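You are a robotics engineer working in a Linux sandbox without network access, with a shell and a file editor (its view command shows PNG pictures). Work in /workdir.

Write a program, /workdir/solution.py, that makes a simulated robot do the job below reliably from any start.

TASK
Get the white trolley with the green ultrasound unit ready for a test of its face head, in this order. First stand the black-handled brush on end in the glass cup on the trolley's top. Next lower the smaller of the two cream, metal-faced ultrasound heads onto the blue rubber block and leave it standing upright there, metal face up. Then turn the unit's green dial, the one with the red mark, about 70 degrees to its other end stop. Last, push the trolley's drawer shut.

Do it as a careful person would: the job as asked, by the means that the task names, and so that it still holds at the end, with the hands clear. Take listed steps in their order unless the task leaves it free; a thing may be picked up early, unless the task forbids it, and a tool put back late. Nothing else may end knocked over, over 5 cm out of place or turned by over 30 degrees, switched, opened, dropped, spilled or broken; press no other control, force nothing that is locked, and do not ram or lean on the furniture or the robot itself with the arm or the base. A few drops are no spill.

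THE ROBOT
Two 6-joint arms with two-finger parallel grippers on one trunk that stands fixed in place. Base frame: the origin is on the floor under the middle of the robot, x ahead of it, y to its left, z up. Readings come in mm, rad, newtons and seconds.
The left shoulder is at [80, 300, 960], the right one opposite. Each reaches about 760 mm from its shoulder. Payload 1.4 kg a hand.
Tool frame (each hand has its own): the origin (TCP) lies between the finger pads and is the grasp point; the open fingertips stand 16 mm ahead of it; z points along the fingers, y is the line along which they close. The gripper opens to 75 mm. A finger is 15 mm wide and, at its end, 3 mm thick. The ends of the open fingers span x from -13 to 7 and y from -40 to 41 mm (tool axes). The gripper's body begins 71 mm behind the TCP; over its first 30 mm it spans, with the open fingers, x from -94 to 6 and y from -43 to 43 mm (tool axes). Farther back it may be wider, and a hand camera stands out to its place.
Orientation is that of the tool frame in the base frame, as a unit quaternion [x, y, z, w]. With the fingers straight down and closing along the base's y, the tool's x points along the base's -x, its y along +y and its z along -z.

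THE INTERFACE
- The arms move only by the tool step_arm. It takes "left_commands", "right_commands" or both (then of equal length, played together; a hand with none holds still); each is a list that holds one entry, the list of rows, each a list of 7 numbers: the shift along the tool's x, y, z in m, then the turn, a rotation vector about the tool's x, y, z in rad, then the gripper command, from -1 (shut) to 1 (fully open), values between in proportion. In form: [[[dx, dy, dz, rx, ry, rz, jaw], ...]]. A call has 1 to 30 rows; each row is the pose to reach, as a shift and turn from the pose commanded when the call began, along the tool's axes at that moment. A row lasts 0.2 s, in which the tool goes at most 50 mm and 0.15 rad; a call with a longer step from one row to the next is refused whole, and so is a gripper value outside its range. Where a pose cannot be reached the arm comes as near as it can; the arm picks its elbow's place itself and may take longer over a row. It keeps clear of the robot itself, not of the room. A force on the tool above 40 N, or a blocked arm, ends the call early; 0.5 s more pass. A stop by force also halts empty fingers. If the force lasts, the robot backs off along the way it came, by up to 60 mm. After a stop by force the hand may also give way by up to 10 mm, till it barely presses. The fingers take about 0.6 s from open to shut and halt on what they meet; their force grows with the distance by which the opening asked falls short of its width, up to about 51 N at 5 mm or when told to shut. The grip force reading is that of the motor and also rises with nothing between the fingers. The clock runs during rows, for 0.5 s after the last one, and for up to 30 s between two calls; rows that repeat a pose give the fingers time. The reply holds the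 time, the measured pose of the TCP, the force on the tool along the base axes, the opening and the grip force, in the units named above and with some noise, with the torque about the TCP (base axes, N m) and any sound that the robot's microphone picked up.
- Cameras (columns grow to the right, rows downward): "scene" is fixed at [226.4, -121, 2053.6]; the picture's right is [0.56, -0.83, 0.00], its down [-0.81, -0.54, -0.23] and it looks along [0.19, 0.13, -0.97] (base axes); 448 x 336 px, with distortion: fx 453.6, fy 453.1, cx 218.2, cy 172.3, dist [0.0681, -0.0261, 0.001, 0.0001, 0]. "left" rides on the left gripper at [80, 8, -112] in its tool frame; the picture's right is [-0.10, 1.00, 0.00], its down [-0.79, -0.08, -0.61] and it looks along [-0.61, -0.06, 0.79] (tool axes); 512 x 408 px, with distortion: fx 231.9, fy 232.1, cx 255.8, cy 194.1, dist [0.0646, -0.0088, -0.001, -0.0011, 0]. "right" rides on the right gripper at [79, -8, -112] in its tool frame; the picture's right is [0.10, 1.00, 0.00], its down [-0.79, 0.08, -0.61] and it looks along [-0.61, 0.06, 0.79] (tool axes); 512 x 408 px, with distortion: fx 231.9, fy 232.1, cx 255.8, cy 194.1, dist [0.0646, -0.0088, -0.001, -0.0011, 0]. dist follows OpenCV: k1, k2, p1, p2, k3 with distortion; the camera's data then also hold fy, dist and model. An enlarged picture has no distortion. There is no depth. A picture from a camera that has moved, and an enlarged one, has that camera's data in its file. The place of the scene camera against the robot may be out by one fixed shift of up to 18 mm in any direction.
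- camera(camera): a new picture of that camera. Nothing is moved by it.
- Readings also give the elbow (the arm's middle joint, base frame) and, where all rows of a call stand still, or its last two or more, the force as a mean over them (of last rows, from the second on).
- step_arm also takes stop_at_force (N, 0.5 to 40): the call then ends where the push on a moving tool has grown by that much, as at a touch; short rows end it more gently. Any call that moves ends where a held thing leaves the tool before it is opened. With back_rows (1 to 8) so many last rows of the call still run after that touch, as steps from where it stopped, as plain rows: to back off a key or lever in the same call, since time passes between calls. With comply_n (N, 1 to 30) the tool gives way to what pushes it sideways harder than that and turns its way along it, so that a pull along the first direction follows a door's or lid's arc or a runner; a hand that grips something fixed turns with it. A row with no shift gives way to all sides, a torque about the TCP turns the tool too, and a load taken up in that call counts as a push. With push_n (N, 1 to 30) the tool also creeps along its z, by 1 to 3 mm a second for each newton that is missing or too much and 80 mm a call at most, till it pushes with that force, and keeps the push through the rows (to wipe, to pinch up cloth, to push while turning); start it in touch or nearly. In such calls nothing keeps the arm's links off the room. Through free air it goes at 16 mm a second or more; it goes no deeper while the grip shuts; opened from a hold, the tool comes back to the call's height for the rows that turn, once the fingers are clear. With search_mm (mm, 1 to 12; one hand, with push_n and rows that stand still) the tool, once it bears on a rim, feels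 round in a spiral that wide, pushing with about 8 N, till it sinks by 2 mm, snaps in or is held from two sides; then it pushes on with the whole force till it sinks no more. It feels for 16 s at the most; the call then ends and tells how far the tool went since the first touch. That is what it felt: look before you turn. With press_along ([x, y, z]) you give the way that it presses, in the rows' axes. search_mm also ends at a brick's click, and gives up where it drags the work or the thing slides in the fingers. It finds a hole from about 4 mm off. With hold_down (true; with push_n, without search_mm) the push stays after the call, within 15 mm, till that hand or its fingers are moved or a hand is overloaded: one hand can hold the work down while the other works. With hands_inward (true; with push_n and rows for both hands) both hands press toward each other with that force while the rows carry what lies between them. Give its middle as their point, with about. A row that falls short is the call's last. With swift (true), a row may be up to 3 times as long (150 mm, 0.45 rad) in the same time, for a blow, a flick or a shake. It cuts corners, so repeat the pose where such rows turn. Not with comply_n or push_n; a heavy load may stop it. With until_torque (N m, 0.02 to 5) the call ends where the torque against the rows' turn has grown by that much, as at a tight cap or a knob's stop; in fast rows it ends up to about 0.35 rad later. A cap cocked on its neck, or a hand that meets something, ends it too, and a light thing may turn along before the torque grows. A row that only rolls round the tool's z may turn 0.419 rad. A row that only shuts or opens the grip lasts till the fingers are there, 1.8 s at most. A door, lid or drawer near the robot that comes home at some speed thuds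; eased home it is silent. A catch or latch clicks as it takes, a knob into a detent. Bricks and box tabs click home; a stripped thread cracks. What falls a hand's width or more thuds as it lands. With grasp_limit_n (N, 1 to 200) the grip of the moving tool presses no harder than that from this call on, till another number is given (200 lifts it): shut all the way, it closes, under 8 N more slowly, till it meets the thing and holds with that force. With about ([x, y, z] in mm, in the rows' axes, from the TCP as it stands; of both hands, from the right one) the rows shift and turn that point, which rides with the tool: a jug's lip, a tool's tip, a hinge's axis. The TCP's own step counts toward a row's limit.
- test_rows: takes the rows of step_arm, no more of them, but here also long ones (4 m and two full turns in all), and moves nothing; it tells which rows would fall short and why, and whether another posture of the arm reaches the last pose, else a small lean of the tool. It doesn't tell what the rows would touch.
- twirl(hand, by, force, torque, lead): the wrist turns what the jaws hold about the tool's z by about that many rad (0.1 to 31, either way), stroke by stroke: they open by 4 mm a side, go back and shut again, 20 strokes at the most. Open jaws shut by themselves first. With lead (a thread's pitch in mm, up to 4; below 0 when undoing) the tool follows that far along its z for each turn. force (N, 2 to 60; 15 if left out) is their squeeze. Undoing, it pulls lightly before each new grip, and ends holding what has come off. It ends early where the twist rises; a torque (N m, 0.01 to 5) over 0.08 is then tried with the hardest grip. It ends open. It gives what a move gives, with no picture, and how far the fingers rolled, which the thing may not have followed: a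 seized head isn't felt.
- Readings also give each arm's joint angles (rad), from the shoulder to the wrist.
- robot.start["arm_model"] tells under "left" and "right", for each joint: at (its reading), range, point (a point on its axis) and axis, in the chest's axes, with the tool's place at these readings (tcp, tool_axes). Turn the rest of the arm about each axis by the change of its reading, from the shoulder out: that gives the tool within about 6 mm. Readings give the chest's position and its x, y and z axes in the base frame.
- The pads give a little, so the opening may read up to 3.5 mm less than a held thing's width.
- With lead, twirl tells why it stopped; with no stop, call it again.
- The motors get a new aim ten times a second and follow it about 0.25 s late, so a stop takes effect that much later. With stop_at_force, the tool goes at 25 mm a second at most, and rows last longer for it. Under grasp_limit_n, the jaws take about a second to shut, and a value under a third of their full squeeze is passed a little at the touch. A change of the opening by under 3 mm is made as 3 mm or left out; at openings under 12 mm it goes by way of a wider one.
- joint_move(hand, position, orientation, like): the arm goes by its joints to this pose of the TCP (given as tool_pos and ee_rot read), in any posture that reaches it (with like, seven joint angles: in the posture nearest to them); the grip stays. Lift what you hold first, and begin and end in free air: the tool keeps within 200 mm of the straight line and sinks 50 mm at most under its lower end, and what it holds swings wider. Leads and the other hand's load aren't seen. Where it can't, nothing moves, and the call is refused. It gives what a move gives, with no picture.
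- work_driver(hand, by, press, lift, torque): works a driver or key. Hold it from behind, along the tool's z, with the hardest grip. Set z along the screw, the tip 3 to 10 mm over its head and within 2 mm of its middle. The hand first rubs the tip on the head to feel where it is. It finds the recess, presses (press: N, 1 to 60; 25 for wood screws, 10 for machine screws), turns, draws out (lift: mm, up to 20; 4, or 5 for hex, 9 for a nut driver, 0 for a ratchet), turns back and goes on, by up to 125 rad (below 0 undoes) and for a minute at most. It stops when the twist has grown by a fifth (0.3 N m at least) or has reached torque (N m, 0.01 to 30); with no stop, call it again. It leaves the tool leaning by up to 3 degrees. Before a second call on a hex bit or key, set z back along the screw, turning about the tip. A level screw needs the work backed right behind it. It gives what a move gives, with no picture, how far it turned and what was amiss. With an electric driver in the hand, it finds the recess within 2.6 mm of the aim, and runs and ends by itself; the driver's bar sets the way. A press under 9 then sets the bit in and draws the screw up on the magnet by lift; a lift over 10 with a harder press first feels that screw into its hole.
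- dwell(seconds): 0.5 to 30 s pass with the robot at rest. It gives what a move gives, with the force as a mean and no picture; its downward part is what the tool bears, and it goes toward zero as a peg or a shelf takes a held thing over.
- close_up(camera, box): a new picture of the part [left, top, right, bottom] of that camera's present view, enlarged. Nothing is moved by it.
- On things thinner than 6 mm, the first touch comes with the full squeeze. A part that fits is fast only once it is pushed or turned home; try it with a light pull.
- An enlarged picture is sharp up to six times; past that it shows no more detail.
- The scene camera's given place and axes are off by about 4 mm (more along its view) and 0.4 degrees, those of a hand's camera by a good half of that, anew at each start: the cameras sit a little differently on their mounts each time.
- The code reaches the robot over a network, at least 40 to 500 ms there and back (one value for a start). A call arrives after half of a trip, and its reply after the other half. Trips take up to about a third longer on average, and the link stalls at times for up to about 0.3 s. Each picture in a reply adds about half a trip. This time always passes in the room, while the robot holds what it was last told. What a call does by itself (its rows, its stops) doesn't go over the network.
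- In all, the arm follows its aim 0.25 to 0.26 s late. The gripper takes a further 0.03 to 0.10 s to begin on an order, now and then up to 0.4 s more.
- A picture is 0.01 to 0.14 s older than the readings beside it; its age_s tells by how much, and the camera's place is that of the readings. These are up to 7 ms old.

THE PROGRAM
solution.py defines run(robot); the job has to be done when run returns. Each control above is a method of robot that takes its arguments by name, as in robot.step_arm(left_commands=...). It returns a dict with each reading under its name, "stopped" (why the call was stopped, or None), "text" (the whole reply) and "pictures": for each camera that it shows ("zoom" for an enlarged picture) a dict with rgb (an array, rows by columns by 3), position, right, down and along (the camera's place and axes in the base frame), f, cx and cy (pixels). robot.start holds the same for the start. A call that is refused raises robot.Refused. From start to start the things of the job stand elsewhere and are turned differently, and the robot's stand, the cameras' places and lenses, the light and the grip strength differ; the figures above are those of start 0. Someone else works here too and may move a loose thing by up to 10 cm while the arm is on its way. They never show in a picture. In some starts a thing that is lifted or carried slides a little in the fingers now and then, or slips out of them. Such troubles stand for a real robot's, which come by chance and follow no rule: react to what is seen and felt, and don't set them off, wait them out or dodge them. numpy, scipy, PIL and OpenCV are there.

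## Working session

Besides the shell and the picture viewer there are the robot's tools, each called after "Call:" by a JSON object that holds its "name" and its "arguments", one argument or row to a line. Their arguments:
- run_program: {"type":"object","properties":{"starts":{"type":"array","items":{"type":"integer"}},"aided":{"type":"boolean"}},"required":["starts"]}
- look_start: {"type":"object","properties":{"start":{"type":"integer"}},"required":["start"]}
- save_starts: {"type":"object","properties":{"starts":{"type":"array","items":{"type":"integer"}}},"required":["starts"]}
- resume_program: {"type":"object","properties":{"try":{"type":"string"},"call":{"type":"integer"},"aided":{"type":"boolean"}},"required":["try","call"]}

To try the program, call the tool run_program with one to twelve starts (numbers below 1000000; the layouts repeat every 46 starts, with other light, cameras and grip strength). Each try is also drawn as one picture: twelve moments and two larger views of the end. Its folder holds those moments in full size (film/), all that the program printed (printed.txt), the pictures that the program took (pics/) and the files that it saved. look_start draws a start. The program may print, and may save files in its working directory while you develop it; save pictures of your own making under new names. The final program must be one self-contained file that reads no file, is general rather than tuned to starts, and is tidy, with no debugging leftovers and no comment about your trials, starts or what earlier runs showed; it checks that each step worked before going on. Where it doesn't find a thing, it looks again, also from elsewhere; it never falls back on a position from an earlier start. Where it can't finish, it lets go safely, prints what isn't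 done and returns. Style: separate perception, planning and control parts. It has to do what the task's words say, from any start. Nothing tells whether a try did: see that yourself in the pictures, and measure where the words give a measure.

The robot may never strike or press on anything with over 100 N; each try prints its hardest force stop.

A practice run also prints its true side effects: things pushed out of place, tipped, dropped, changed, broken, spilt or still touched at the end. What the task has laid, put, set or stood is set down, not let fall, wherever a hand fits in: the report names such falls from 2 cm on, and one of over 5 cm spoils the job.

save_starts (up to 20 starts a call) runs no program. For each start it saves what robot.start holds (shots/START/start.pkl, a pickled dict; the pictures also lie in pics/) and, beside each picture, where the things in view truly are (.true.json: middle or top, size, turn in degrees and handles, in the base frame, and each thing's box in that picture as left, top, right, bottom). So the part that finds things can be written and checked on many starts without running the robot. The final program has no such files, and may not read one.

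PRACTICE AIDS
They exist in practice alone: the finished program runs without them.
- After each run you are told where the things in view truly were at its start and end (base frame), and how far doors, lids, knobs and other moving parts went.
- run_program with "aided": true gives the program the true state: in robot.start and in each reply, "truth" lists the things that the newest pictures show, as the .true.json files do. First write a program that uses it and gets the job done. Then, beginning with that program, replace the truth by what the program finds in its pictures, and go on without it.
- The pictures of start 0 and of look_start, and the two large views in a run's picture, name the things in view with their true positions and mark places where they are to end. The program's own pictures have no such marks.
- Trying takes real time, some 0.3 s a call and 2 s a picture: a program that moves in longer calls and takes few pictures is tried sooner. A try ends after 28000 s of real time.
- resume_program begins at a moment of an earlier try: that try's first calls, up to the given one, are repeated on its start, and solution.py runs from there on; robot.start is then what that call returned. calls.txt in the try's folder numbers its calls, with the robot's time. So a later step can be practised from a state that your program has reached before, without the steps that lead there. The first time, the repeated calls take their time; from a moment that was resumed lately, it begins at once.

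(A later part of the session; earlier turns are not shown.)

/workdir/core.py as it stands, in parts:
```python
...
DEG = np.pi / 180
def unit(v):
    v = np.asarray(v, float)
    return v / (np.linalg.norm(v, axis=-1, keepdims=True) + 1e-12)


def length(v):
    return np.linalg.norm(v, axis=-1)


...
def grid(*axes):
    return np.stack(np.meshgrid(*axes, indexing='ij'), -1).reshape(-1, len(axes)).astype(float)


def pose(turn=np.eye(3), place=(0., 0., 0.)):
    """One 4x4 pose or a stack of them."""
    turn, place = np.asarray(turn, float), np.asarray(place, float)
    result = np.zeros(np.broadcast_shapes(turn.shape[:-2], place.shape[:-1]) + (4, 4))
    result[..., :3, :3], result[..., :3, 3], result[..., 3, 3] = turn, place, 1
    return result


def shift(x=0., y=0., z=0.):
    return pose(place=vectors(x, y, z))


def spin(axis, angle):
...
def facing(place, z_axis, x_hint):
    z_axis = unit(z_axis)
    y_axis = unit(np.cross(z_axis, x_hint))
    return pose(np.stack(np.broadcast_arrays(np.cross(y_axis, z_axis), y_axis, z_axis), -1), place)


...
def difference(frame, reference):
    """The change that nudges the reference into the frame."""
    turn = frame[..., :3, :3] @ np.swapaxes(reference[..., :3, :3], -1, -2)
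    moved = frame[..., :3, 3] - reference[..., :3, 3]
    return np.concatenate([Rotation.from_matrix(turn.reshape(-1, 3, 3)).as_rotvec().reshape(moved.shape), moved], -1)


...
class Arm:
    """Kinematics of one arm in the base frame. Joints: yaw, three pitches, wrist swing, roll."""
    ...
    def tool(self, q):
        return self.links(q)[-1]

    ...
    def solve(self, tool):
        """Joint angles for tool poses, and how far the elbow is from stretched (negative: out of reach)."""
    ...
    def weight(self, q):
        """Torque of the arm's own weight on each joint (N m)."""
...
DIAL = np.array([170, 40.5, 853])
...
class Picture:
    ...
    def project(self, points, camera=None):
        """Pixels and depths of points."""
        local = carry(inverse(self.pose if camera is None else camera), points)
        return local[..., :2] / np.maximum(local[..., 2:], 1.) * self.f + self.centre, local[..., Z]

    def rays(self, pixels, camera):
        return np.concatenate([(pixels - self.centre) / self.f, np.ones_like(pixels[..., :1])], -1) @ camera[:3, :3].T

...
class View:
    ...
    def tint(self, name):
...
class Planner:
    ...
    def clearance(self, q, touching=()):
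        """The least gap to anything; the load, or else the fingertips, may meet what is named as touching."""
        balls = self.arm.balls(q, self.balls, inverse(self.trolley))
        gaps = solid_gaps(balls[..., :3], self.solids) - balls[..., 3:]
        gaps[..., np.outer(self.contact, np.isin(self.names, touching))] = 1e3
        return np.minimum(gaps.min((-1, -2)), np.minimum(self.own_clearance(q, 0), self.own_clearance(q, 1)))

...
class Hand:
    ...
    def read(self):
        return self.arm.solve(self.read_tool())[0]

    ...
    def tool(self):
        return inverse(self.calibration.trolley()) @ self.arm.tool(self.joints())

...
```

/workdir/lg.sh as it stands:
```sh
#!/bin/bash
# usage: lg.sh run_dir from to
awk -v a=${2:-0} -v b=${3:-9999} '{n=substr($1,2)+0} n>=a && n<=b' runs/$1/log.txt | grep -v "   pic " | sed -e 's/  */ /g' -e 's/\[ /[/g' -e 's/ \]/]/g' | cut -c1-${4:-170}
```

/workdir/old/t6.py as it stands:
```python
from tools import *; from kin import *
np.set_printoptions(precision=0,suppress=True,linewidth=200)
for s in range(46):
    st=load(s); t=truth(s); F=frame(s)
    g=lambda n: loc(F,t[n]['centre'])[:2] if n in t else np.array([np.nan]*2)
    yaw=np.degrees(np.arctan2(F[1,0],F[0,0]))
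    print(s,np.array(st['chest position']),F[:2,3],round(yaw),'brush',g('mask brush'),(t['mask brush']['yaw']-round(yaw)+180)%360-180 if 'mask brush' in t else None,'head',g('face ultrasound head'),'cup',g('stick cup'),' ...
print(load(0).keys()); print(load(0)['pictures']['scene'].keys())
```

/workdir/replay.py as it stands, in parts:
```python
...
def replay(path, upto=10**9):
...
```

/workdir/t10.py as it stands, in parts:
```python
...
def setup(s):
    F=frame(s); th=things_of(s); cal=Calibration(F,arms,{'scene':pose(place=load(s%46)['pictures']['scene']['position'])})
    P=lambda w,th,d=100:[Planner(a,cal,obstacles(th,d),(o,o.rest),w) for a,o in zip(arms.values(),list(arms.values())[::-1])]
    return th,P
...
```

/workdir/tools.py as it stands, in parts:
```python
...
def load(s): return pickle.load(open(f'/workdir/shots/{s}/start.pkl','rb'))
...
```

```bash
cd /workdir && cat > t25.py <<'EOF'
from t10 import *
np.set_printoptions(precision=1,suppress=True,linewidth=220)
s=19
th,P=setup(s); th['head']=th['block']@shift(z=36); th['brush']=th['cup']@shift(0,-22,7)@spin(X,-0.5)
for w in (20,28,36,44,52,60,75):
    p=P(w,th)[0]; F=p.trolley
    pitch,slant,roll,yy=grid(np.arange(-4,30,2)*DEG,np.arange(6,31,1)*DEG,np.arange(-30,31,5)*DEG,(45,47)).T
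    xs=np.arange(160,196.)
    base=facing((0,0,0),(1,0,0),(0,0,-1))   # z along +x, x down, y along +y
    turn=spin(Z,slant)@spin(Y,pitch)@base@spin(Z,roll)
    T=shift(xs[:,None],yy,864)@turn@shift(-6,-(w/2+1.5),-16)
    q,bend=p.arm.solve(F@T)
    far=np.where(bend>0.2,xs[:,None],0).max(0)
    k0=np.clip((far-160).astype(int),0,None); qq=q[k0,np.arange(len(far))]; q0=q[np.minimum(k0,8),np.arange(len(far))]
    cl=np.minimum(p.clearance(qq,('dial',)),p.clearance(q0,('dial',)))
    for least in (2,4,6,8):
        ok=(cl>least)&(far>0)
        if ok.any():
            k=np.where(ok)[0][(far+cl*.01)[ok].argmax()]
            print('w',w,'least',least,'far',far[k],'pitch %.0f slant %.0f roll %.0f y %.0f clr %.1f'%(pitch[k]/DEG,slant[k]/DEG,roll[k]/DEG,yy[k],cl[k]),qq[k]/DEG)
EOF
python t25.py; ./lg.sh 017_start19 140 200 | grep -v "plan_view" | head -70
```

```text
w 20 least 2 far 186.0 pitch 4 slant 13 roll 0 y 45 clr 2.8 [ -4.   87.1  26.2 -19.1 -17.   -1.2]
w 20 least 4 far 183.0 pitch 6 slant 14 roll 0 y 45 clr 5.2 [ -4.2  86.2  25.8 -15.8 -18.1  -2. ]
w 20 least 6 far 182.0 pitch 6 slant 15 roll 0 y 45 clr 6.9 [ -4.5  86.4  25.4 -15.5 -19.4  -2.1]
w 20 least 8 far 178.0 pitch 6 slant 14 roll 20 y 45 clr 8.9 [ -5.7  87.   25.9 -16.5 -19.6  17.9]
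w 28 least 2 far 188.0 pitch 4 slant 10 roll 0 y 45 clr 2.2 [ -3.5  87.   26.3 -19.2 -13.5  -1. ]
w 28 least 4 far 185.0 pitch 6 slant 9 roll 15 y 45 clr 4.2 [ -4.4  87.2  25.3 -16.3 -13.3  13.6]
w 28 least 6 far 183.0 pitch 6 slant 13 roll 0 y 45 clr 7.3 [ -4.3  86.3  25.7 -15.8 -17.2  -1.9]
w 28 least 8 far 179.0 pitch 8 slant 14 roll 0 y 45 clr 8.4 [ -4.5  85.   26.4 -13.  -18.4  -2.7]
w 36 least 2 far 189.0 pitch 4 slant 8 roll 0 y 45 clr 2.3 [ -3.3  86.9  26.5 -19.4 -11.3  -0.8]
w 36 least 4 far 186.0 pitch 6 slant 8 roll 10 y 45 clr 4.3 [ -4.1  86.9  25.4 -16.2 -12.    8.7]
w 36 least 6 far 184.0 pitch 6 slant 11 roll 0 y 45 clr 6.3 [ -4.1  86.1  26.1 -16.  -15.   -1.6]
w 36 least 8 far 180.0 pitch 8 slant 10 roll 20 y 45 clr 8.2 [ -5.3  86.6  25.3 -13.6 -15.2  17.8]
w 44 least 2 far 188.0 pitch 4 slant 8 roll 0 y 45 clr 2.3 [ -3.7  86.8  26.9 -19.6 -11.7  -0.8]
w 44 least 4 far 185.0 pitch 6 slant 8 roll 10 y 45 clr 4.3 [ -4.4  86.8  25.9 -16.5 -12.4   8.7]
w 44 least 6 far 183.0 pitch 6 slant 11 roll 0 y 45 clr 6.3 [ -4.5  86.2  26.  -16.  -15.4  -1.7]
w 44 least 8 far 179.0 pitch 8 slant 10 roll 20 y 45 clr 9.1 [ -5.7  86.6  25.5 -13.9 -15.5  17.8]
w 52 least 2 far 187.0 pitch 4 slant 8 roll 0 y 45 clr 2.3 [ -4.1  86.6  27.2 -19.7 -12.   -0.9]
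w 52 least 4 far 184.0 pitch 6 slant 8 roll 10 y 45 clr 4.3 [ -4.8  86.7  26.2 -16.8 -12.7   8.6]
w 52 least 6 far 182.0 pitch 6 slant 11 roll 0 y 45 clr 6.3 [ -4.9  86.3  25.8 -15.9 -15.8  -1.7]
w 52 least 8 far 178.0 pitch 8 slant 10 roll 20 y 45 clr 8.6 [ -6.   86.7  25.7 -14.1 -15.9  17.7]
w 60 least 2 far 187.0 pitch 4 slant 8 roll 0 y 45 clr 2.3 [ -4.4  87.4  25.5 -18.8 -12.4  -0.9]
w 60 least 4 far 182.0 pitch 8 slant 7 roll 20 y 45 clr 5.1 [ -5.5  87.1  25.2 -14.2 -12.4  18.2]
w 60 least 6 far 181.0 pitch 6 slant 11 roll 0 y 45 clr 6.3 [ -5.2  86.4  25.6 -15.7 -16.2  -1.7]
w 60 least 8 far 178.0 pitch 6 slant 13 roll 0 y 45 clr 8.2 [ -5.8  86.3  25.8 -15.7 -18.7  -2. ]
w 75 least 2 far 185.0 pitch 4 slant 8 roll 0 y 45 clr 2.3 [ -5.1  87.1  26.2 -19.2 -13.1  -0.9]
w 75 least 4 far 182.0 pitch 8 slant 6 roll 25 y 45 clr 4.3 [ -6.2  87.9  25.3 -15.  -12.1  23.3]
w 75 least 6 far 179.0 pitch 6 slant 11 roll 0 y 45 clr 6.3 [ -5.9  86.5  25.3 -15.5 -16.8  -1.8]
w 75 least 8 far 175.0 pitch 0 slant 17 roll -5 y 45 clr 8.7 [ -7.3  89.   25.6 -24.6 -24.3  -5. ]
[140] TRUE face ultrasound head ((-114, 15, 889), 23, 1)
[140] line left at [-106.3 15.2 930.3] miss [-2.4 -0.5 -10.9] [-0.2 1.8 -0.3] w48.8 F[-0.4 0.6 -2.8] 4.0s
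[141] align n122 f0.55 [0. 0.1 0.1] [-1.1 1.1 0.1]
[141] find_held Match(v[1.07, 0.33, -5.53, -0.01] z819 s[85 73 65] f[99 97 56] e1998) 
[142] TRUE face ultrasound head ((-119, 14, 888), 22, 1)
[143] TRUE face ultrasound head ((-119, 13, 899), 22, 2)
[143] settle left at [-113.3 13.9 940.9] miss [-2.5 -1.1 -0.3] [-0.1 0.4 -0.] w48.8 F[-5. 3.5 -4.6] trim [-0.1 -0.9 -0.2 0.1 -0.6 -0.1] 2.0s
[143] line left at [-113.3 13.9 940.9] miss [-2.5 -1.1 -0.3] [-0.1 0.4 -0.] w48.8 F[-5. 3.5 -4.6] 6.5s
[144] TRUE face ultrasound head ((-241, 94, 899), 23, 1)
[145] TRUE face ultrasound head ((-235, 93, 901), 22, 3)
[145] settle left at [-230.2 93.3 942.9] miss [1. -0.6 1.7] [-0.3 -0.6 -0.2] w48.8 F[-1.3 1. -1.2] trim [-0.1 -0.7 -0.3 -0.5 -0.5 -0.1] 2.0s
[145] line left at [-230.2 93.3 942.9] miss [1. -0.6 1.7] [-0.3 -0.6 -0.2] w48.8 F[-1.3 1. -1.2] 9.5s
[146] travel right at [-173.4 -114.1 982.] miss [1.9 -0.3 3.6] [0.5 -0.5 0.1] w75.0 F[-4.9 -4.3 -0.7] dq [-0.2 -0. 0.4 -0.1 0.3 0.4] 9.1s
[147] align n61 f0.95 [-0.2 0. -0.] [1.1 -0.9 -1.1]
[149] align n69 f0.52 [-0. 0. -0.] [0.2 0.3 0.2]
[149] find_held Match(v[2.64, 1.22, -7.5, -0.03] z832 s[95 40 76] f[93 18 63] e1052) 
[149] find_held Match(v[2.39, -0.59, -7.69, -0.01] z832 s[95 71 79] f[96 68 67] e4270) 2.0s
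[149] find_block Match(v[-227.87, 93.0, -0.01] z765 s[93] f[94] e1801) 
[149] review_head off 5.8 lean 1.0 6.7s
[150] TRUE face ultrasound head ((-234, 90, 870), 22, 4)
[150] line left at [-228.2 91.8 911.7] miss [1.8 -1.6 5.9] [-0.2 -0.9 -0.] w48.8 F[0.2 0.6 2.2] 10.1s
[152] TRUE face ultrasound head ((-233, 90, 870), 22, 4)
[152] align n73 f0.51 [-0. 0. -0.] [-0.4 -0.1 -0.2]
[152] find_held Match(v[-0.59, 0.84, -1.18, 0.0] z802 s[93 28 64] f[91 8 65] e940) 
[152] find_held Match(v[0.45, 0.12, 0.39, 0.02] z800 s[94 71 71] f[94 73 68] e4105) 
[152] find_block Match(v[-226.67, 92.46, -0.01] z765 s[67] f[91] e1292) 
[152] review_head off 8.2 lean 1.5 5.4s
[153] TRUE face ultrasound head ((-229, 88, 870), 23, 1)
[153] grip (70.0,) left at [-228.3 91.8 910.6] w69.7 F[-0.9 0.5 1.7] 8.0s
[154] TRUE face ultrasound head ((-230, 88, 870), 23, 0)
[154] line left at [-258.2 39.1 958.4] miss [2.3 -0.2 5.2] [-0.2 -1.5 0.] w69.7 F[0.1 0.6 -2.2] 4.1s
[155] align n126 f0.63 [0. -0. -0.1] [-0.3 0. 0.5]
[157] find_head Match(v[-228.05, 84.19] z801 s[99 99 120] f[96 85 68] e6234) 
[159] find_dial Match(v[0.42, 0.13, -0.16] z853 s[99 99] f[99 58] e147) 
[160] travel left at [-384. 157.8 1039.6] miss [-0.9 -0.8 0.2] [-0.2 -0.3 0.1] w69.7 F[0.1 -0.9 -1.7] dq [0.1 0.4 -0.3 -0.1 0.3 -0.] 7.3s
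[162] travel right at [11.3 -70.8 906.1] miss [2. -2. 5.7] [0.3 -0.5 -0.2] w75.0 F[-5.7 -4.9 2.] dq [0.1 -0.5 -0.4 0.5 0. -0.1] 9.3s
[163] align n29 f0.34 [-0.1 -0. 0.] [-0.2 -0. 0.1]
[165] align n24 f0.17 [-0.1 0. 0.] [-0.1 -1.1 -0.8]
[167] find_dial Match(v[23.55, 10.42, -0.23] z863 s[99 99] f[90 67] e209) 
[168] travel right at [-362.4 -675.4 1037.3] miss [-1. 2.5 -2.1] [0.3 0.2 -0.1] w75.0 F[2.9 0.4 2.1] dq [-0.3 0.2 0.6 -0.1 0.1 -0.4] 7.0s
[169] travel left at [2. -63.6 921.1] miss [-0.7 0.1 2.6] [-0.1 -0.1 -0.3] w69.7 F[-5.4 2.3 1.5] dq [-0. -0.7 -0.7 0.2 -0.3 0.1] 8.3s
[170] align n119 f0.69 [0.1 -0. 0.4] [-1.2 1.3 0.6]
[172] align n10 f0.33 [0.1 0. 0.] [0.1 0.1 0.3]
[174] find_dial Match(v[1.35, 1.43, 1.74] z854 s[99 99] f[99 59] e236) 
[175] travel left at [-384.3 158.3 1040.4] miss [-0.5 -0.3 1.] [-0. -0. -0.1] w69.7 F[2. 0.2 2.1] dq [-0. 0.1 -0.2 0.2 0. -0.1] 8.9s
[176] align n32 f0.37 [-0.1 -0. -0.] [-0.3 -0.5 -0.2]
[179] find_dial Match(v[0.13, -0.35, -0.76] z853 s[99 99] f[99 99] e28) 
[179] plan_dial None 
[179] plan_dial None 
[179] plan_dial_rub Plan(c3.0 clr4 p[110.7 11.1 892.7] z[94.5 20.8 -25.3]) 
[179] plan_dial_rub None 
[180] grip (36.0,) left at [-385.7 157.7 1039.5] w35.4 F[1.9 0.8 1.4] 3.4s
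[181] travel left at [104.6 11.2 869.3] miss [1.4 0.1 4.6] [-0.1 -0.6 0.] w35.4 F[-3.4 0.1 1.] dq [0. -0.2 0.2 0.2 -0. -0.] 8.0s
[182] align n16 f0.17 [-0. -0.1 -0.] [0.2 -0.3 0.4]
[186] settle left at [140. 23.8 851.7] miss [-0.8 -2.3 -2.9] [-0.2 0.2 -0.2] w35.4 F[-7.6 0.6 0.6] trim [-0.1 0.3 -0.3 0.3 -0.1 0.1] 5.8s
[186] line left at [140. 23.8 851.7] miss [-0.8 -2.3 -2.9] [-0.2 0.2 -0.2] w35.4 F[-7.6 0.6 0.6] 10.8s
[187] TRUE ultrasound unit head dial 0.2
[187] line left at [151.5 13.8 866.] miss [-5.5 -12.3 -14.3] [0.1 2.8 -1.2] w35.4 F[-9.2 -1.6 1.2] 10.6s
[188] line left at [110.2 10.1 882.5] miss [-0.5 -1. -10.3] [0.4 1.2 -0.] w35.4 F[8.4 -1. -1.9] 9.1s
[189] align n13 f0.14 [0. -0. 0.] [0. 0.1 0.2]
[192] find_dial Match(v[8.11, -3.76, 0.44] z849 s[99 99] f[97 66] e314) 
[193] travel left at [24.6 -15.9 953.1] miss [-0.9 1.1 -4.9] [0.2 0.5 0.] w35.4 F[8.4 -0.5 1.9] dq [-0.1 -0.2 0.4 -0.2 -0. -0.1] 3.0s
[194] align n99 f0.76 [0.1 -0.3 -0.] [0.3 -0. 1.9]
[197] find_dial Match(v[1.77, -0.08, -0.22] z853 s[99 99] f[99 75] e264) 
[197] plan_dial None 
[197] plan_dial None 
[197] plan_dial_rub None 
[197] plan_dial_rub None 
[197] PRINT Stopped: the dial is out of reach. Not done: turn the dial; shut the drawer
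[198] travel left at [-385.4 157.9 1038.3] miss [-0.3 -0.3 -1.1] [-0.2 0.1 0.1] w35.4 F[1.5 0. 1.4] dq [0.1 -0.1 0.2 -0. 0.2 -0.] 7.9s
```

```bash
cd /workdir && cat > t26.py <<'EOF'
import pickle,sys
from core import *
np.set_printoptions(precision=2,suppress=True,linewidth=220)
for run in sys.argv[1:]:
    rec=pickle.load(open('runs/%s/rec.pkl'%run,'rb')); start=rec[0][2]
    rt=lambda r,s: pose(Rotation.from_quat(r[s+'_ee_rot']).as_matrix(),r[s+'_tool_pos'])
    aim={s:rt(start,s) for s in('left','right')}; D=[];T=[]
    for name,kw,r in rec[1:]:
        if name=='joint_move':
            aim[kw['hand']]=pose(Rotation.from_quat(kw['orientation']).as_matrix(),kw['position']); continue
        if name!='step_arm': continue
        s='left' if 'left_commands' in kw else 'right'; row=np.array(kw[s+'_commands'][0][-1])
        aim[s]=aim[s]@pose(Rotation.from_rotvec(row[3:6]).as_matrix(),row[:3]*1000)
        arm=Arm(s); q=arm.solve(rt(r,s))[0]; a=arm.solve(aim[s])[0]
        J=difference(arm.tool(q+1e-5*np.eye(6)),arm.tool(q))/1e-5
        tau=J[:,:3]@np.array(r[s+'_torque'])+J[:,3:]@np.array(r[s+'_wrist_force'])/1000
        if r[s+'_grip_width']>55 or r[s+'_grip_width']<3: D.append(a-q);T.append(-tau)
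    D=np.array(D);T=np.array(T)
    print(run,len(D),'K',np.array([np.polyfit(D[:,j],T[:,j],1)[0] for j in range(6)]),'corr',np.array([np.corrcoef(D[:,j],T[:,j])[0,1] for j in range(6)]), 'sd deg',D.std(0)/DEG)
EOF
python t26.py 018_start52 018_start54 018_start56 018_start60 017_start19
```

```text
018_start52 26 K [49.8  25.56 63.08 16.14 11.26  4.67] corr [0.69 0.43 0.61 0.22 0.31 0.23] sd deg [0.28 0.54 0.58 0.54 0.4  0.28]
018_start54 23 K [75.58 24.25 66.5  -7.81 18.52 10.92] corr [ 0.84  0.32  0.73 -0.09  0.44  0.61] sd deg [0.35 0.58 0.63 0.4  0.45 0.33]
018_start56 25 K [ 53.04  17.5  101.3   21.68  12.94  10.68] corr [0.76 0.34 0.78 0.25 0.4  0.52] sd deg [0.3  0.6  0.44 0.44 0.45 0.34]
018_start60 26 K [56.97 24.87 41.92 -2.54 12.78  6.18] corr [ 0.63  0.49  0.52 -0.04  0.4   0.31] sd deg [0.3  0.53 0.54 0.44 0.49 0.33]
017_start19 29 K [ 68.98   0.94  77.48   1.35 -21.14   7.78] corr [ 0.47  0.02  0.72  0.01 -0.42  0.38] sd deg [0.23 0.67 0.58 0.39 0.36 0.38]
```

```bash
cd /workdir && cat > t26.py <<'EOF'
import pickle,sys,glob
from core import *
np.set_printoptions(precision=2,suppress=True,linewidth=220)
D=[];T=[];W=[];M=[]
for run in sys.argv[1:]:
    rec=pickle.load(open('runs/%s/rec.pkl'%run,'rb')); start=rec[0][2]
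    rt=lambda r,s: pose(Rotation.from_quat(r[s+'_ee_rot']).as_matrix(),r[s+'_tool_pos'])
    aim={s:rt(start,s) for s in('left','right')}; ok=dict(left=True,right=True)
    for n,(name,kw,r) in enumerate(rec[1:]):
        if name=='joint_move':
            aim[kw['hand']]=pose(Rotation.from_quat(kw['orientation']).as_matrix(),kw['position']); ok[kw['hand']]=True; continue
        if name!='step_arm': continue
        s='left' if 'left_commands' in kw else 'right'; row=np.array(kw[s+'_commands'][0][-1])
        aim[s]=aim[s]@pose(Rotation.from_rotvec(row[3:6]).as_matrix(),row[:3]*1000)
        if r.get('stopped') or 'out of reach' in r['text']: ok[s]=False
        if not ok[s]: continue
        arm=Arm(s); q=arm.solve(rt(r,s))[0]; a=arm.solve(aim[s])[0]
        J=difference(arm.tool(q+1e-5*np.eye(6)),arm.tool(q))/1e-5
        tau=J[:,:3]@np.array(r[s+'_torque'])+J[:,3:]@np.array(r[s+'_wrist_force'])/1000
        D.append(a-q);T.append(-tau);W.append(arm.weight(q)); M.append((run,n+1,length(difference(aim[s],rt(r,s))[3:]),np.array(r[s+'_wrist_force'])))
    del rec
D=np.array(D);T=np.array(T);W=np.array(W)
for j in range(6):
    A=np.c_[D[:,j],W[:,j],np.ones(len(D))]; c=np.linalg.lstsq(A,T[:,j],rcond=None)[0]
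    print(j,c,'res',(A@c-T[:,j]).std(),'sd',T[:,j].std())
for k in np.argsort([-m[2] for m in M])[:14]: print(M[k][:2],'%.0f'%M[k][2],M[k][3],D[k]/DEG,T[k])
EOF
python t26.py 018_start52 018_start54 018_start56 018_start60 018_start64 018_start66 017_start19
```

```text
0 [48.53  0.   -0.06] res 0.4400660759333747 sd 0.4936832948542208
1 [36.76 -0.01  0.1 ] res 0.7281526715486211 sd 0.8950376551767603
2 [44.64  0.02 -0.11] res 0.9189043386947059 sd 1.0556981340434577
3 [10.44  0.09 -0.13] res 0.7711600108328909 sd 0.7794879832571574
4 [10.02  0.05  0.03] res 0.2850353241928422 sd 0.29451570486823103
5 [ 6.95 -0.24 -0.01] res 0.10938062018135407 sd 0.1227392600655188
('018_start66', 42) 30 [ 1.8 -4.9  2.3] [ 0.56  1.68 -0.04  2.34 -0.82 -0.15] [ 1.56  2.39  1.95  1.23 -0.34  0.07]
('018_start66', 41) 27 [ 1.7 -3.8  3. ] [ 0.37  1.34  1.56 -0.4  -0.54 -0.3 ] [ 1.13  2.61  1.95  1.1  -0.3   0.04]
('017_start19', 108) 26 [-4.2  0.1  4.9] [ 0.6   1.73  0.99 -0.3   1.15 -0.63] [ 0.1   2.02  0.6  -0.64  0.45 -0.17]
('018_start56', 39) 25 [-1.2  0.4  4.5] [ 0.05  1.87  0.75 -0.04  1.59 -0.23] [-0.52  2.08  0.99  0.12  0.45 -0.08]
('017_start19', 107) 24 [-6.7  0.   4.5] [ 0.6   2.87 -1.53  0.57  1.1  -0.59] [ 0.27  1.53  0.1  -1.01  0.36 -0.04]
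('018_start60', 41) 22 [ 1.8 -3.3  3.2] [ 0.1   1.34  0.7   0.37 -0.43  0.13] [ 0.88  2.46  2.02  1.   -0.19  0.02]
('018_start52', 59) 22 [-1.3 -0.2  5.3] [-0.24  1.94  0.57 -0.09 -0.5  -0.13] [-0.29  2.25  1.03  0.12 -0.19  0.11]
('018_start52', 58) 22 [-4.3 -2.2  7.8] [-0.28  2.22  0.62 -1.21 -0.5   0.14] [-0.11  2.78  0.43 -0.46 -0.34 -0.04]
('018_start64', 39) 22 [-3.5 -1.9  6.7] [ 0.17  1.76  1.26 -2.01  0.04 -0.1 ] [ 0.41  2.77  0.74 -0.62  0.29  0.03]
('018_start60', 40) 21 [ 2.7 -3.5  5.1] [ 0.05  1.49  1.16 -1.4  -0.44  0.07] [ 0.68  3.89  3.08  1.55 -0.24  0.03]
('018_start66', 70) 21 [-1.4 -0.8 -4.2] [-0.02 -1.3  -0.66 -1.77  0.31  0.2 ] [-0.15 -1.83 -2.08 -0.95  0.1   0.05]
('018_start64', 40) 21 [ 3.4 -0.3  5.8] [ 0.27  1.57  1.35 -1.79  0.43  0.02] [ 0.83  3.62  2.64  1.   -0.08 -0.21]
('018_start64', 93) 21 [-1.6  0.1 -3.9] [ 0.2  -1.3  -0.77 -1.37  0.01  0.06] [ 0.22 -1.71 -1.91 -0.86 -0.1   0.06]
('018_start52', 40) 20 [-1.6 -0.8  6.3] [ 0.02  2.11  0.55 -1.05  0.58  0.3 ] [-0.09  2.59  1.02 -0.16  0.31  0.01]
```

```bash
cd /workdir && cat replay.py show.py | head -80; grep -n "pic\|find_dial" runs/017_start19/log.txt | awk -F'[][]' '$2>=157 && $2<=197' | cut -c1-120
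```

```text
"""Replays a recorded run through core.py's perception: yields (call index, camera name, Picture, camera pose)."""
import pickle, sys
from core import *
from tools import montage
class Fake:
    def __init__(s,start): s.start=start
def replay(path, upto=10**9):
    rec=pickle.load(open(path+'/rec.pkl','rb')); readings=dict(rec[0][2]); robot=Fake(rec[0][2])
    hands={s:Hand(robot,s,readings) for s in('left','right')}; S={}
    def screens():
        b=[post(*p[:2],p[2]-h/2,p[2]+h/2,0,r)[:6] for p,r,h in S.get('t',{}).values()]
        return np.reshape(b,(-1,6))
    def note(rep):
        for t in rep.get('truth') or []:
            if t['name']=='white trolley drawer' and 'F' not in S:
                v=-unit(t['axis']); S['F']=pose(np.stack([[v[1],-v[0],0],v,UP],1),np.r_[np.array(t['centre'][:2])+v[:2]*(t['now']-100),0])
        for t in rep.get('truth') or []:
            z={'face ultrasound head':(20,138),'test block':(42,36),'stick cup':(26,90)}.get(t['name'])
            if z and 'F' in S: S.setdefault('t',{})[t['name']]=(carry(inverse(S['F']),[t['centre']])[0],*z)
    note(rec[0][2]); eyes=Eyes(robot,hands,screens,np.random.default_rng(0)); eyes.hands=hands
    last={}; 
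    for k,(n,kw,rep) in enumerate(rec[1:upto+1],1):
        note(rep)
        if n!='close_up':
            before={s:h.read() for s,h in hands.items()}; readings.update(rep)
            for s,h in hands.items():
                if s+'_commands' in kw or kw.get('hand')==s: h.way=np.clip(h.way+(h.read()-before[s])/(0.1*DEG),-1,1); h.moves+=1
            continue
        name=kw['camera']; p=Picture(rep['pictures']['zoom']); p.rgb=rep['pictures']['zoom']['rgb']
        if eyes.calibration is None:
            f=[]
            for t in guess_trolley(p):
                eyes.use(t); p.cover[:]=1e4; f.append((eyes.fit('scene',p)[1],eyes.calibration.trolley()))
            eyes.use(max(f,key=lambda e:e[0])[1]); continue
        mv=0 if name=='scene' else hands[name].moves
        if last.get(name,[None])[0]!=mv: cam=eyes.fit(name,p)[0]; last[name]=(mv,cam); v=View(p,cam,eyes.white.get(name)); eyes.white[name]=v.white
        else: cam=last[name][1]; eyes.mask(name,p,cam); v=View(p,cam,eyes.white[name])
        yield k,name,v,eyes
def edges_on(v):
    p=v.picture; im=p.rgb.copy(); e=Edges(p,p.pose); off,clear,shown=e.offsets(3)
    for px,o,c,s in zip(e.pixels,off,clear,shown):
        if s: cv2.circle(im,px.round().astype(int).tolist(),1,(0,255,0) if c>.1 and abs(o)<1.2 else (255,0,0),-1)
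    return im
def shape_on(im,v,shape,T,col=(255,0,255)):
    for name,pts,nor,a in shape:
        px,d=v.picture.project(carry(T,pts[::3]))
        for q in px[(d>20)&(np.abs(px).max(1)<3000)].round().astype(int):
            if 0<=q[0]<im.shape[1] and 0<=q[1]<im.shape[0]: im[q[1],q[0]]=col
    return im
if __name__=='__main__':
    want=list(map(int,sys.argv[2:])); ims=[]
    for k,name,v,eyes in replay(sys.argv[1],max(want)):
        if k in want: ims.append(edges_on(v))
    montage(ims,min(len(ims),3),'/workdir/view.png')
import pickle,sys
from tools import *
rec=pickle.load(open(sys.argv[1]+'/rec.pkl','rb')); ims=[]
for k in map(int,sys.argv[2:]):
    im=rec[k][2]['pictures']['zoom']['rgb'].copy(); cv2.putText(im,'%d %s'%(k,rec[k][1]['camera']),(5,20),0,.6,(255,255,0),2); ims.append(im)
montage(ims,min(len(ims),3),'/workdir/view.png')
309:[157]    pic 85 scene [134, 117, 260, 211]
311:[158]    pic 86 left [0, 82, 90, 153]
312:[159]    pic 87 scene [281, 183, 355, 239]
313:[159] find_dial Match(v[0.42, 0.13, -0.16] z853 s[99 99] f[99 58] e147) 
317:[163]    pic 88 left [0, 0, 512, 408]
319:[164]    pic 89 left [253, 245, 339, 313]
320:[165]    pic 90 right [0, 0, 512, 408]
322:[166]    pic 91 right [205, 54, 293, 123]
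323:[167]    pic 92 scene [281, 183, 355, 239]
324:[167] find_dial Match(v[23.55, 10.42, -0.23] z863 s[99 99] f[90 67] e209) 
328:[170]    pic 93 left [0, 0, 512, 408]
330:[171]    pic 94 left [211, 64, 297, 132]
331:[172]    pic 95 right [0, 0, 512, 408]
333:[173]    pic 96 right [327, 305, 412, 373]
334:[174]    pic 97 scene [281, 183, 355, 239]
335:[174] find_dial Match(v[1.35, 1.43, 1.74] z854 s[99 99] f[99 59] e236) 
338:[176]    pic 98 left [0, 0, 512, 408]
340:[177]    pic 99 left [254, 246, 340, 314]
341:[178]    pic 100 right [327, 305, 412, 373]
342:[179]    pic 101 scene [281, 183, 355, 239]
343:[179] find_dial Match(v[0.13, -0.35, -0.76] z853 s[99 99] f[99 99] e28) 
350:[182]    pic 102 left [0, 0, 512, 408]
357:[189]    pic 103 left [0, 0, 512, 408]
359:[190]    pic 104 left [210, 69, 341, 173]
360:[191]    pic 105 right [327, 305, 412, 373]
361:[192]    pic 106 scene [281, 183, 355, 239]
362:[192] find_dial Match(v[8.11, -3.76, 0.44] z849 s[99 99] f[97 66] e314) 
365:[194]    pic 107 left [0, 0, 512, 408]
367:[195]    pic 108 left [208, 47, 301, 121]
368:[196]    pic 109 right [327, 305, 412, 373]
369:[197]    pic 110 scene [281, 183, 355, 239]
370:[197] find_dial Match(v[1.77, -0.08, -0.22] z853 s[99 99] f[99 75] e264) 
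```

```bash
cd /workdir && python show.py runs/017_start19 158 159 166 171 190 195
```

```text
(no output)
```

View /workdir/view.png

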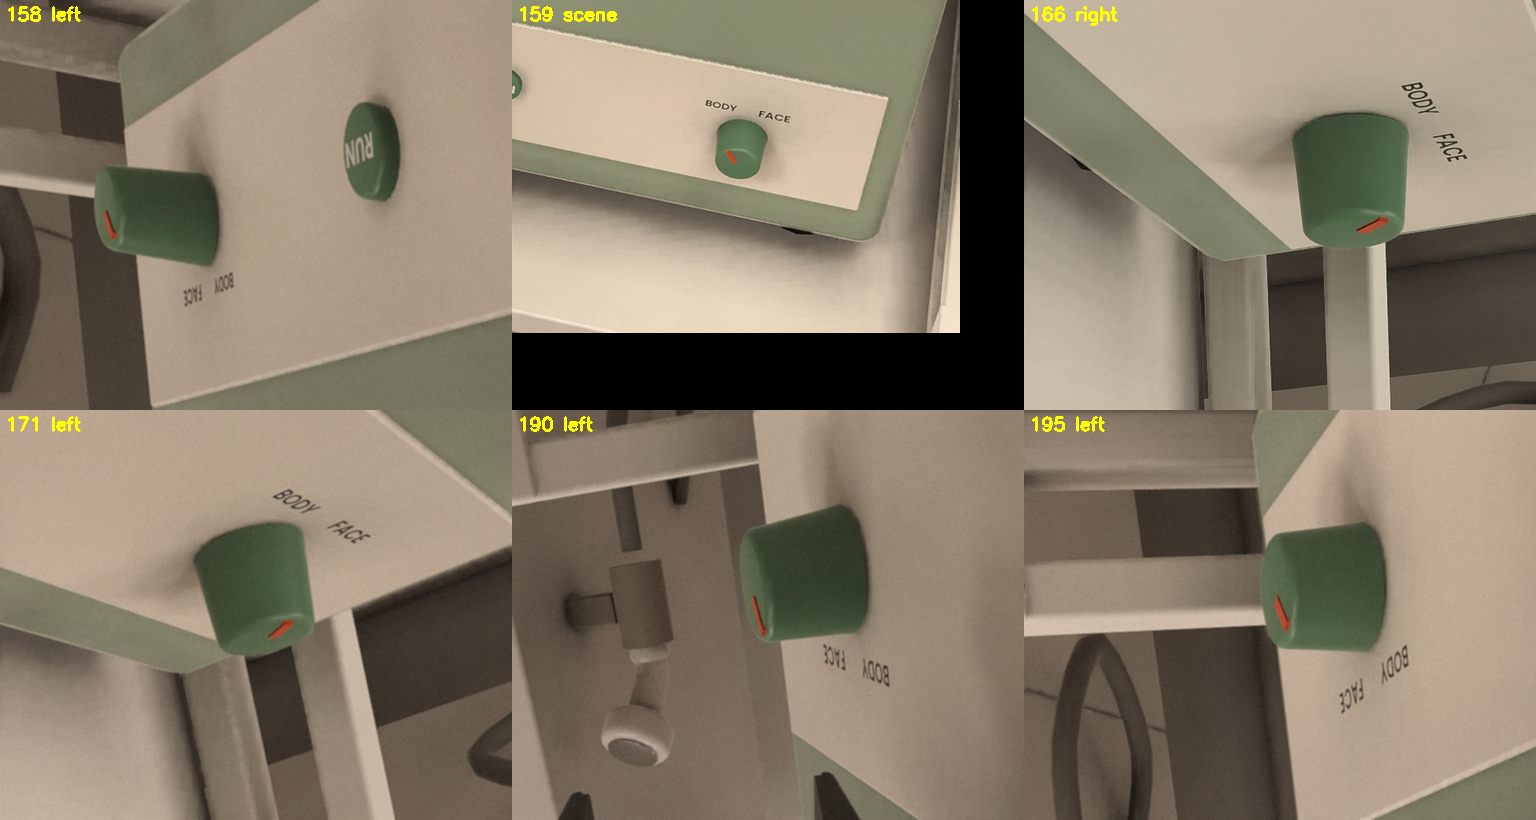

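```bash
cd /workdir && ls runs/*/rec.pkl | wc -l; cat > t27.py <<'EOF'
import sys,re,pickle
from replay import *
out=[]
for run in sys.argv[1:]:
    log=open('runs/%s/log.txt'%run).read()
    ks=[int(m) for m in re.findall(r'^\[(\d+)\] find_dial',log,re.M)][:7]
    tr=[(int(a),float(b)) for a,b in re.findall(r'^\[(\d+)\] +TRUE ultrasound unit head dial ([\d.]+)',log,re.M)]
    if not ks or not tr: continue
    for k,name,v,eyes in replay('runs/'+run,max(ks)):
        if not any(0<=a-k<=4 for a in ks): continue
        px,d=v.picture.project(DIAL[None])
        if d[0]<30 or v.picture.f/d[0]<2.2 or (np.abs(px[0]-v.picture.size/2)>v.picture.size/2).any(): continue
        v.tint('red'); v.tint('bottle'); v.picture.rgb=None
        out.append((run,k,name,[b for a,b in tr if a<=k][-1]-35,dict(eye=v.eye,rays=v.rays.astype(np.float32),depth=v.depth,red=v.tint('red'),bottle=v.tint('bottle'),f=v.picture.f)))
    print(run,len(out),flush=True)
pickle.dump(out,open('dialviews.pkl','wb'))
EOF
timeout 570 python t27.py 017_start19 018_start47 018_start52 018_start54 018_start56 018_start58 018_start60 018_start64 018_start66 014_start16 2>&1 | tail -12; ls -la dialviews.pkl
```

```text
42
017_start19 5
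018_start52 10
018_start54 16
018_start56 25
018_start58 40
018_start60 48
018_start64 53
018_start66 59
014_start16 62
-rw-r--r-- 1 agent agent 278852893 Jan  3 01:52 dialviews.pkl
```

```bash
cd /workdir && cat > t28.py <<'EOF'
import pickle
from core import *
V=pickle.load(open('dialviews.pkl','rb'))
for run,k,name,true,v in V:
    eye,rays=v['eye'],v['rays']
    depth=(DIAL[Y]-eye[Y])/rays[...,Y]
    spots=eye+rays*depth[...,None]-DIAL
    red=(v['red']>.5)&(length(spots)<30)&(v['depth']>depth-15)
    fr=unit(DIAL-eye)[Y]
    if red.sum()<5: print(run,k,name,'none',round(fr,2)); continue
    p=spots[red][:,[X,Z]]; w,vec=np.linalg.eigh(np.cov(p.T)); a=np.degrees(np.arctan(vec[0,1]/vec[1,1]))
    print(run[4:],k,name,'true %.0f got %.0f  err %3.0f front %.2f dist %d n %d len %.1f wid %.1f mid %s'%(true,a,a-true,fr,length(DIAL-eye),red.sum(),(12*w[1])**.5,(12*w[0])**.5,p.mean(0).round(0)))
EOF
python t28.py
```

```text
start19 158 left true -35 got -47  err -12 front 0.22 dist 530 n 183 len 10.7 wid 4.0 mid [-0.  5.]
start19 166 right true -35 got -42  err  -7 front 0.33 dist 321 n 268 len 10.1 wid 3.6 mid [5. 4.]
start19 171 left true -35 got -42  err  -7 front 0.29 dist 337 n 230 len 10.8 wid 3.5 mid [3. 3.]
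start19 190 left true -35 got -48  err -13 front 0.23 dist 199 n 230 len 9.8 wid 4.7 mid [5. 7.]
start19 195 left true -35 got -42  err  -7 front 0.32 dist 307 n 278 len 10.2 wid 3.7 mid [1. 5.]
018_start52 119 left none -0.04
start52 120 right true -35 got -36  err  -1 front 0.57 dist 455 n 342 len 9.3 wid 3.0 mid [-1.  4.]
start52 121 scene true -35 got -27  err   8 front 0.24 dist 891 n 51 len 11.9 wid 3.4 mid [-2. -3.]
start52 136 right true 35 got 35  err  -0 front 0.89 dist 183 n 547 len 8.2 wid 3.0 mid [5. 6.]
start52 137 scene true 35 got 21  err -14 front 0.24 dist 891 n 61 len 10.0 wid 4.9 mid [ 7. -3.]
018_start54 87 left none -0.03
start54 88 scene true -35 got -30  err   5 front 0.25 dist 918 n 65 len 12.8 wid 3.2 mid [-3. -7.]
start54 94 right true -35 got -34  err   1 front 0.81 dist 339 n 484 len 8.5 wid 3.1 mid [-5.  4.]
start54 95 scene true -35 got -30  err   5 front 0.25 dist 918 n 64 len 12.7 wid 3.2 mid [-3. -7.]
start54 108 right true 35 got 35  err  -0 front 0.89 dist 176 n 550 len 8.2 wid 3.0 mid [6. 6.]
start54 109 scene true 35 got 20  err -15 front 0.25 dist 918 n 79 len 10.1 wid 5.1 mid [ 6. -7.]
start56 113 left true -35 got -45  err -10 front 0.25 dist 576 n 145 len 10.8 wid 4.1 mid [2. 4.]
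018_start56 114 right none 0.86
start56 115 scene true -35 got -27  err   8 front 0.24 dist 869 n 65 len 12.0 wid 3.5 mid [-3. -2.]
018_start56 119 left none -0.13
start56 121 right true -35 got -34  err   1 front 0.85 dist 284 n 538 len 8.2 wid 3.1 mid [-3.  5.]
start56 122 scene true -35 got -26  err   9 front 0.24 dist 869 n 66 len 12.3 wid 3.5 mid [-3. -2.]
018_start56 133 left none -0.13
start56 135 right true 35 got 34  err  -1 front 0.90 dist 188 n 524 len 8.2 wid 3.1 mid [7. 6.]
start56 136 scene true 35 got 19  err -16 front 0.24 dist 869 n 73 len 10.5 wid 4.6 mid [ 5. -2.]
018_start58 125 left none -0.03
start58 126 right true -35 got -38  err  -3 front 0.47 dist 496 n 278 len 9.6 wid 3.1 mid [-1.  4.]
start58 127 scene true -35 got -31  err   4 front 0.28 dist 945 n 72 len 12.1 wid 3.2 mid [-3. -5.]
start58 142 right true 35 got 34  err  -1 front 0.88 dist 180 n 544 len 8.2 wid 3.0 mid [6. 6.]
start58 143 scene true 35 got 25  err -10 front 0.28 dist 945 n 79 len 8.9 wid 4.9 mid [ 5. -6.]
start58 156 right true 35 got 35  err  -0 front 0.88 dist 182 n 518 len 8.2 wid 2.9 mid [5. 6.]
start58 157 scene true 35 got 25  err -10 front 0.28 dist 945 n 79 len 8.9 wid 4.9 mid [ 5. -6.]
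start58 170 right true 35 got 35  err  -0 front 0.88 dist 181 n 526 len 8.3 wid 3.0 mid [5. 7.]
start58 171 scene true 35 got 24  err -11 front 0.28 dist 945 n 77 len 8.9 wid 4.8 mid [ 5. -6.]
start58 184 right true 35 got 35  err  -0 front 0.88 dist 181 n 530 len 8.3 wid 3.0 mid [5. 7.]
start58 185 scene true 35 got 25  err -10 front 0.28 dist 945 n 78 len 8.9 wid 4.8 mid [ 5. -6.]
start58 198 right true 35 got 35  err  -0 front 0.88 dist 183 n 516 len 8.3 wid 2.9 mid [5. 7.]
start58 199 scene true 35 got 25  err -10 front 0.28 dist 945 n 80 len 8.8 wid 5.0 mid [ 5. -6.]
start58 212 right true 35 got 35  err  -0 front 0.88 dist 182 n 521 len 8.3 wid 2.9 mid [5. 7.]
start58 213 scene true 35 got 23  err -11 front 0.28 dist 945 n 78 len 8.8 wid 4.8 mid [ 5. -6.]
018_start60 83 left none -0.03
start60 85 scene true -35 got -26  err   9 front 0.23 dist 1257 n 53 len 13.0 wid 3.5 mid [-2. -4.]
018_start60 89 left none -0.13
start60 91 right true -35 got -34  err   1 front 0.67 dist 323 n 455 len 9.0 wid 3.1 mid [-4.  3.]
018_start60 92 scene none 0.23
018_start60 102 left none -0.13
start60 104 right true 35 got 35  err  -0 front 0.90 dist 180 n 555 len 8.2 wid 3.1 mid [5. 6.]
start60 105 scene true 35 got 19  err -16 front 0.23 dist 1257 n 62 len 10.7 wid 5.1 mid [ 6. -4.]
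start64 106 left true -35 got -72  err -37 front 0.06 dist 581 n 46 len 21.3 wid 6.2 mid [20. -2.]
start64 107 right true -35 got -36  err  -1 front 0.70 dist 458 n 381 len 8.9 wid 3.1 mid [-2.  5.]
018_start64 108 scene none -0.03
start64 123 right true 35 got 34  err  -1 front 0.89 dist 181 n 549 len 8.2 wid 3.0 mid [7. 5.]
018_start64 124 scene none -0.03
start66 85 right true -35 got -51  err -16 front 0.15 dist 550 n 123 len 12.1 wid 4.6 mid [4. 3.]
start66 86 scene true -35 got -33  err   2 front 0.26 dist 991 n 60 len 12.4 wid 2.9 mid [-0. -4.]
start66 92 right true -35 got -35  err  -0 front 0.75 dist 302 n 474 len 8.9 wid 2.8 mid [-3.  4.]
start66 93 scene true -35 got -33  err   2 front 0.26 dist 991 n 58 len 12.3 wid 2.9 mid [-0. -4.]
start66 106 right true 35 got 34  err  -0 front 0.89 dist 180 n 546 len 8.3 wid 3.0 mid [5. 6.]
start66 107 scene true 35 got 20  err -15 front 0.26 dist 991 n 80 len 9.5 wid 5.3 mid [ 8. -5.]
014_start16 116 left none -0.03
start16 132 left true 7 got 7  err  -0 front 0.96 dist 182 n 595 len 8.2 wid 2.9 mid [1. 7.]
start16 147 left true 35 got 35  err   0 front 0.97 dist 180 n 614 len 8.3 wid 2.9 mid [4. 6.]
```

```bash
cd /workdir && cat > t28.py <<'EOF'
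import pickle
from core import *
V=pickle.load(open('dialviews.pkl','rb')); R=[]
for run,k,name,true,v in V:
    eye,rays=v['eye'],v['rays']
    depth=(DIAL[Y]-eye[Y])/rays[...,Y]
    spots=eye+rays*depth[...,None]-DIAL
    red=(v['red']>.5)&(length(spots)<30)&(v['depth']>depth-15)
    d=unit(DIAL-eye); fr=d[Y]
    if red.sum()<5 or fr<.12: continue
    R.append((run,k,name,true,np.cov(spots[red][:,[X,Z]].T),d[[X,Z]]/fr,fr,length(DIAL-eye)/v['f']))
for h in (0,.6,.8,1,1.2,1.4):
  for b in (0,1,2):
    E=[]
    for run,k,name,true,C,s,fr,px in R:
        w,vec=np.linalg.eigh(C-(h*h+(b*px)**2)/12*np.outer(s,s)); E.append((fr,np.degrees(np.arctan(vec[0,1]/vec[1,1]))-true,(12*w[1])**.5,np.sign(w[0])*(12*abs(w[0]))**.5))
    E=np.array(E); lo=E[:,0]<.4
    print(h,b,'low: rms %.1f max %.0f; high max %.1f'%(E[lo,1].std(),np.abs(E[lo,1]).max(),np.abs(E[~lo,1]).max()),'len %.1f..%.1f wid %.1f..%.1f'%(E[:,2].min(),E[:,2].max(),E[:,3].min(),E[:,3].max()))
EOF
python t28.py
```

```text
0 0 low: rms 8.8 max 16; high max 2.9 len 8.2..13.0 wid 2.8..5.3
0 1 low: rms 8.2 max 15; high max 2.8 len 8.2..12.9 wid 2.8..5.2
0 2 low: rms 6.6 max 12; high max 2.4 len 8.2..12.5 wid 2.8..4.7
0.6 0 low: rms 7.7 max 15; high max 2.5 len 8.2..12.8 wid 2.8..5.0
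0.6 1 low: rms 7.1 max 13; high max 2.4 len 8.2..12.7 wid 2.8..4.9
0.6 2 low: rms 5.5 max 10; high max 2.1 len 8.2..12.2 wid 2.8..4.3
0.8 0 low: rms 6.8 max 13; high max 2.3 len 8.2..12.6 wid 2.8..4.8
0.8 1 low: rms 6.2 max 12; high max 2.2 len 8.2..12.5 wid 2.8..4.6
0.8 2 low: rms 4.6 max 8; high max 1.9 len 8.2..12.0 wid 2.6..4.0
1 0 low: rms 5.6 max 11; high max 2.0 len 8.2..12.4 wid 2.8..4.4
1 1 low: rms 5.1 max 10; high max 1.9 len 8.2..12.2 wid 2.8..4.3
1 2 low: rms 3.6 max 6; high max 1.5 len 8.2..11.8 wid 0.2..3.7
1.2 0 low: rms 4.3 max 9; high max 1.6 len 8.2..12.1 wid 1.7..4.1
1.2 1 low: rms 3.8 max 7; high max 1.5 len 8.2..11.9 wid 0.3..3.9
1.2 2 low: rms 2.8 max 8; high max 1.1 len 8.2..11.5 wid -3.2..3.2
1.4 0 low: rms 3.1 max 7; high max 1.1 len 8.1..11.7 wid -2.9..3.6
1.4 1 low: rms 2.9 max 9; high max 1.0 len 8.1..11.6 wid -3.5..3.3
1.4 2 low: rms 2.9 max 14; high max 1.0 len 8.1..11.1 wid -4.9..3.1
```

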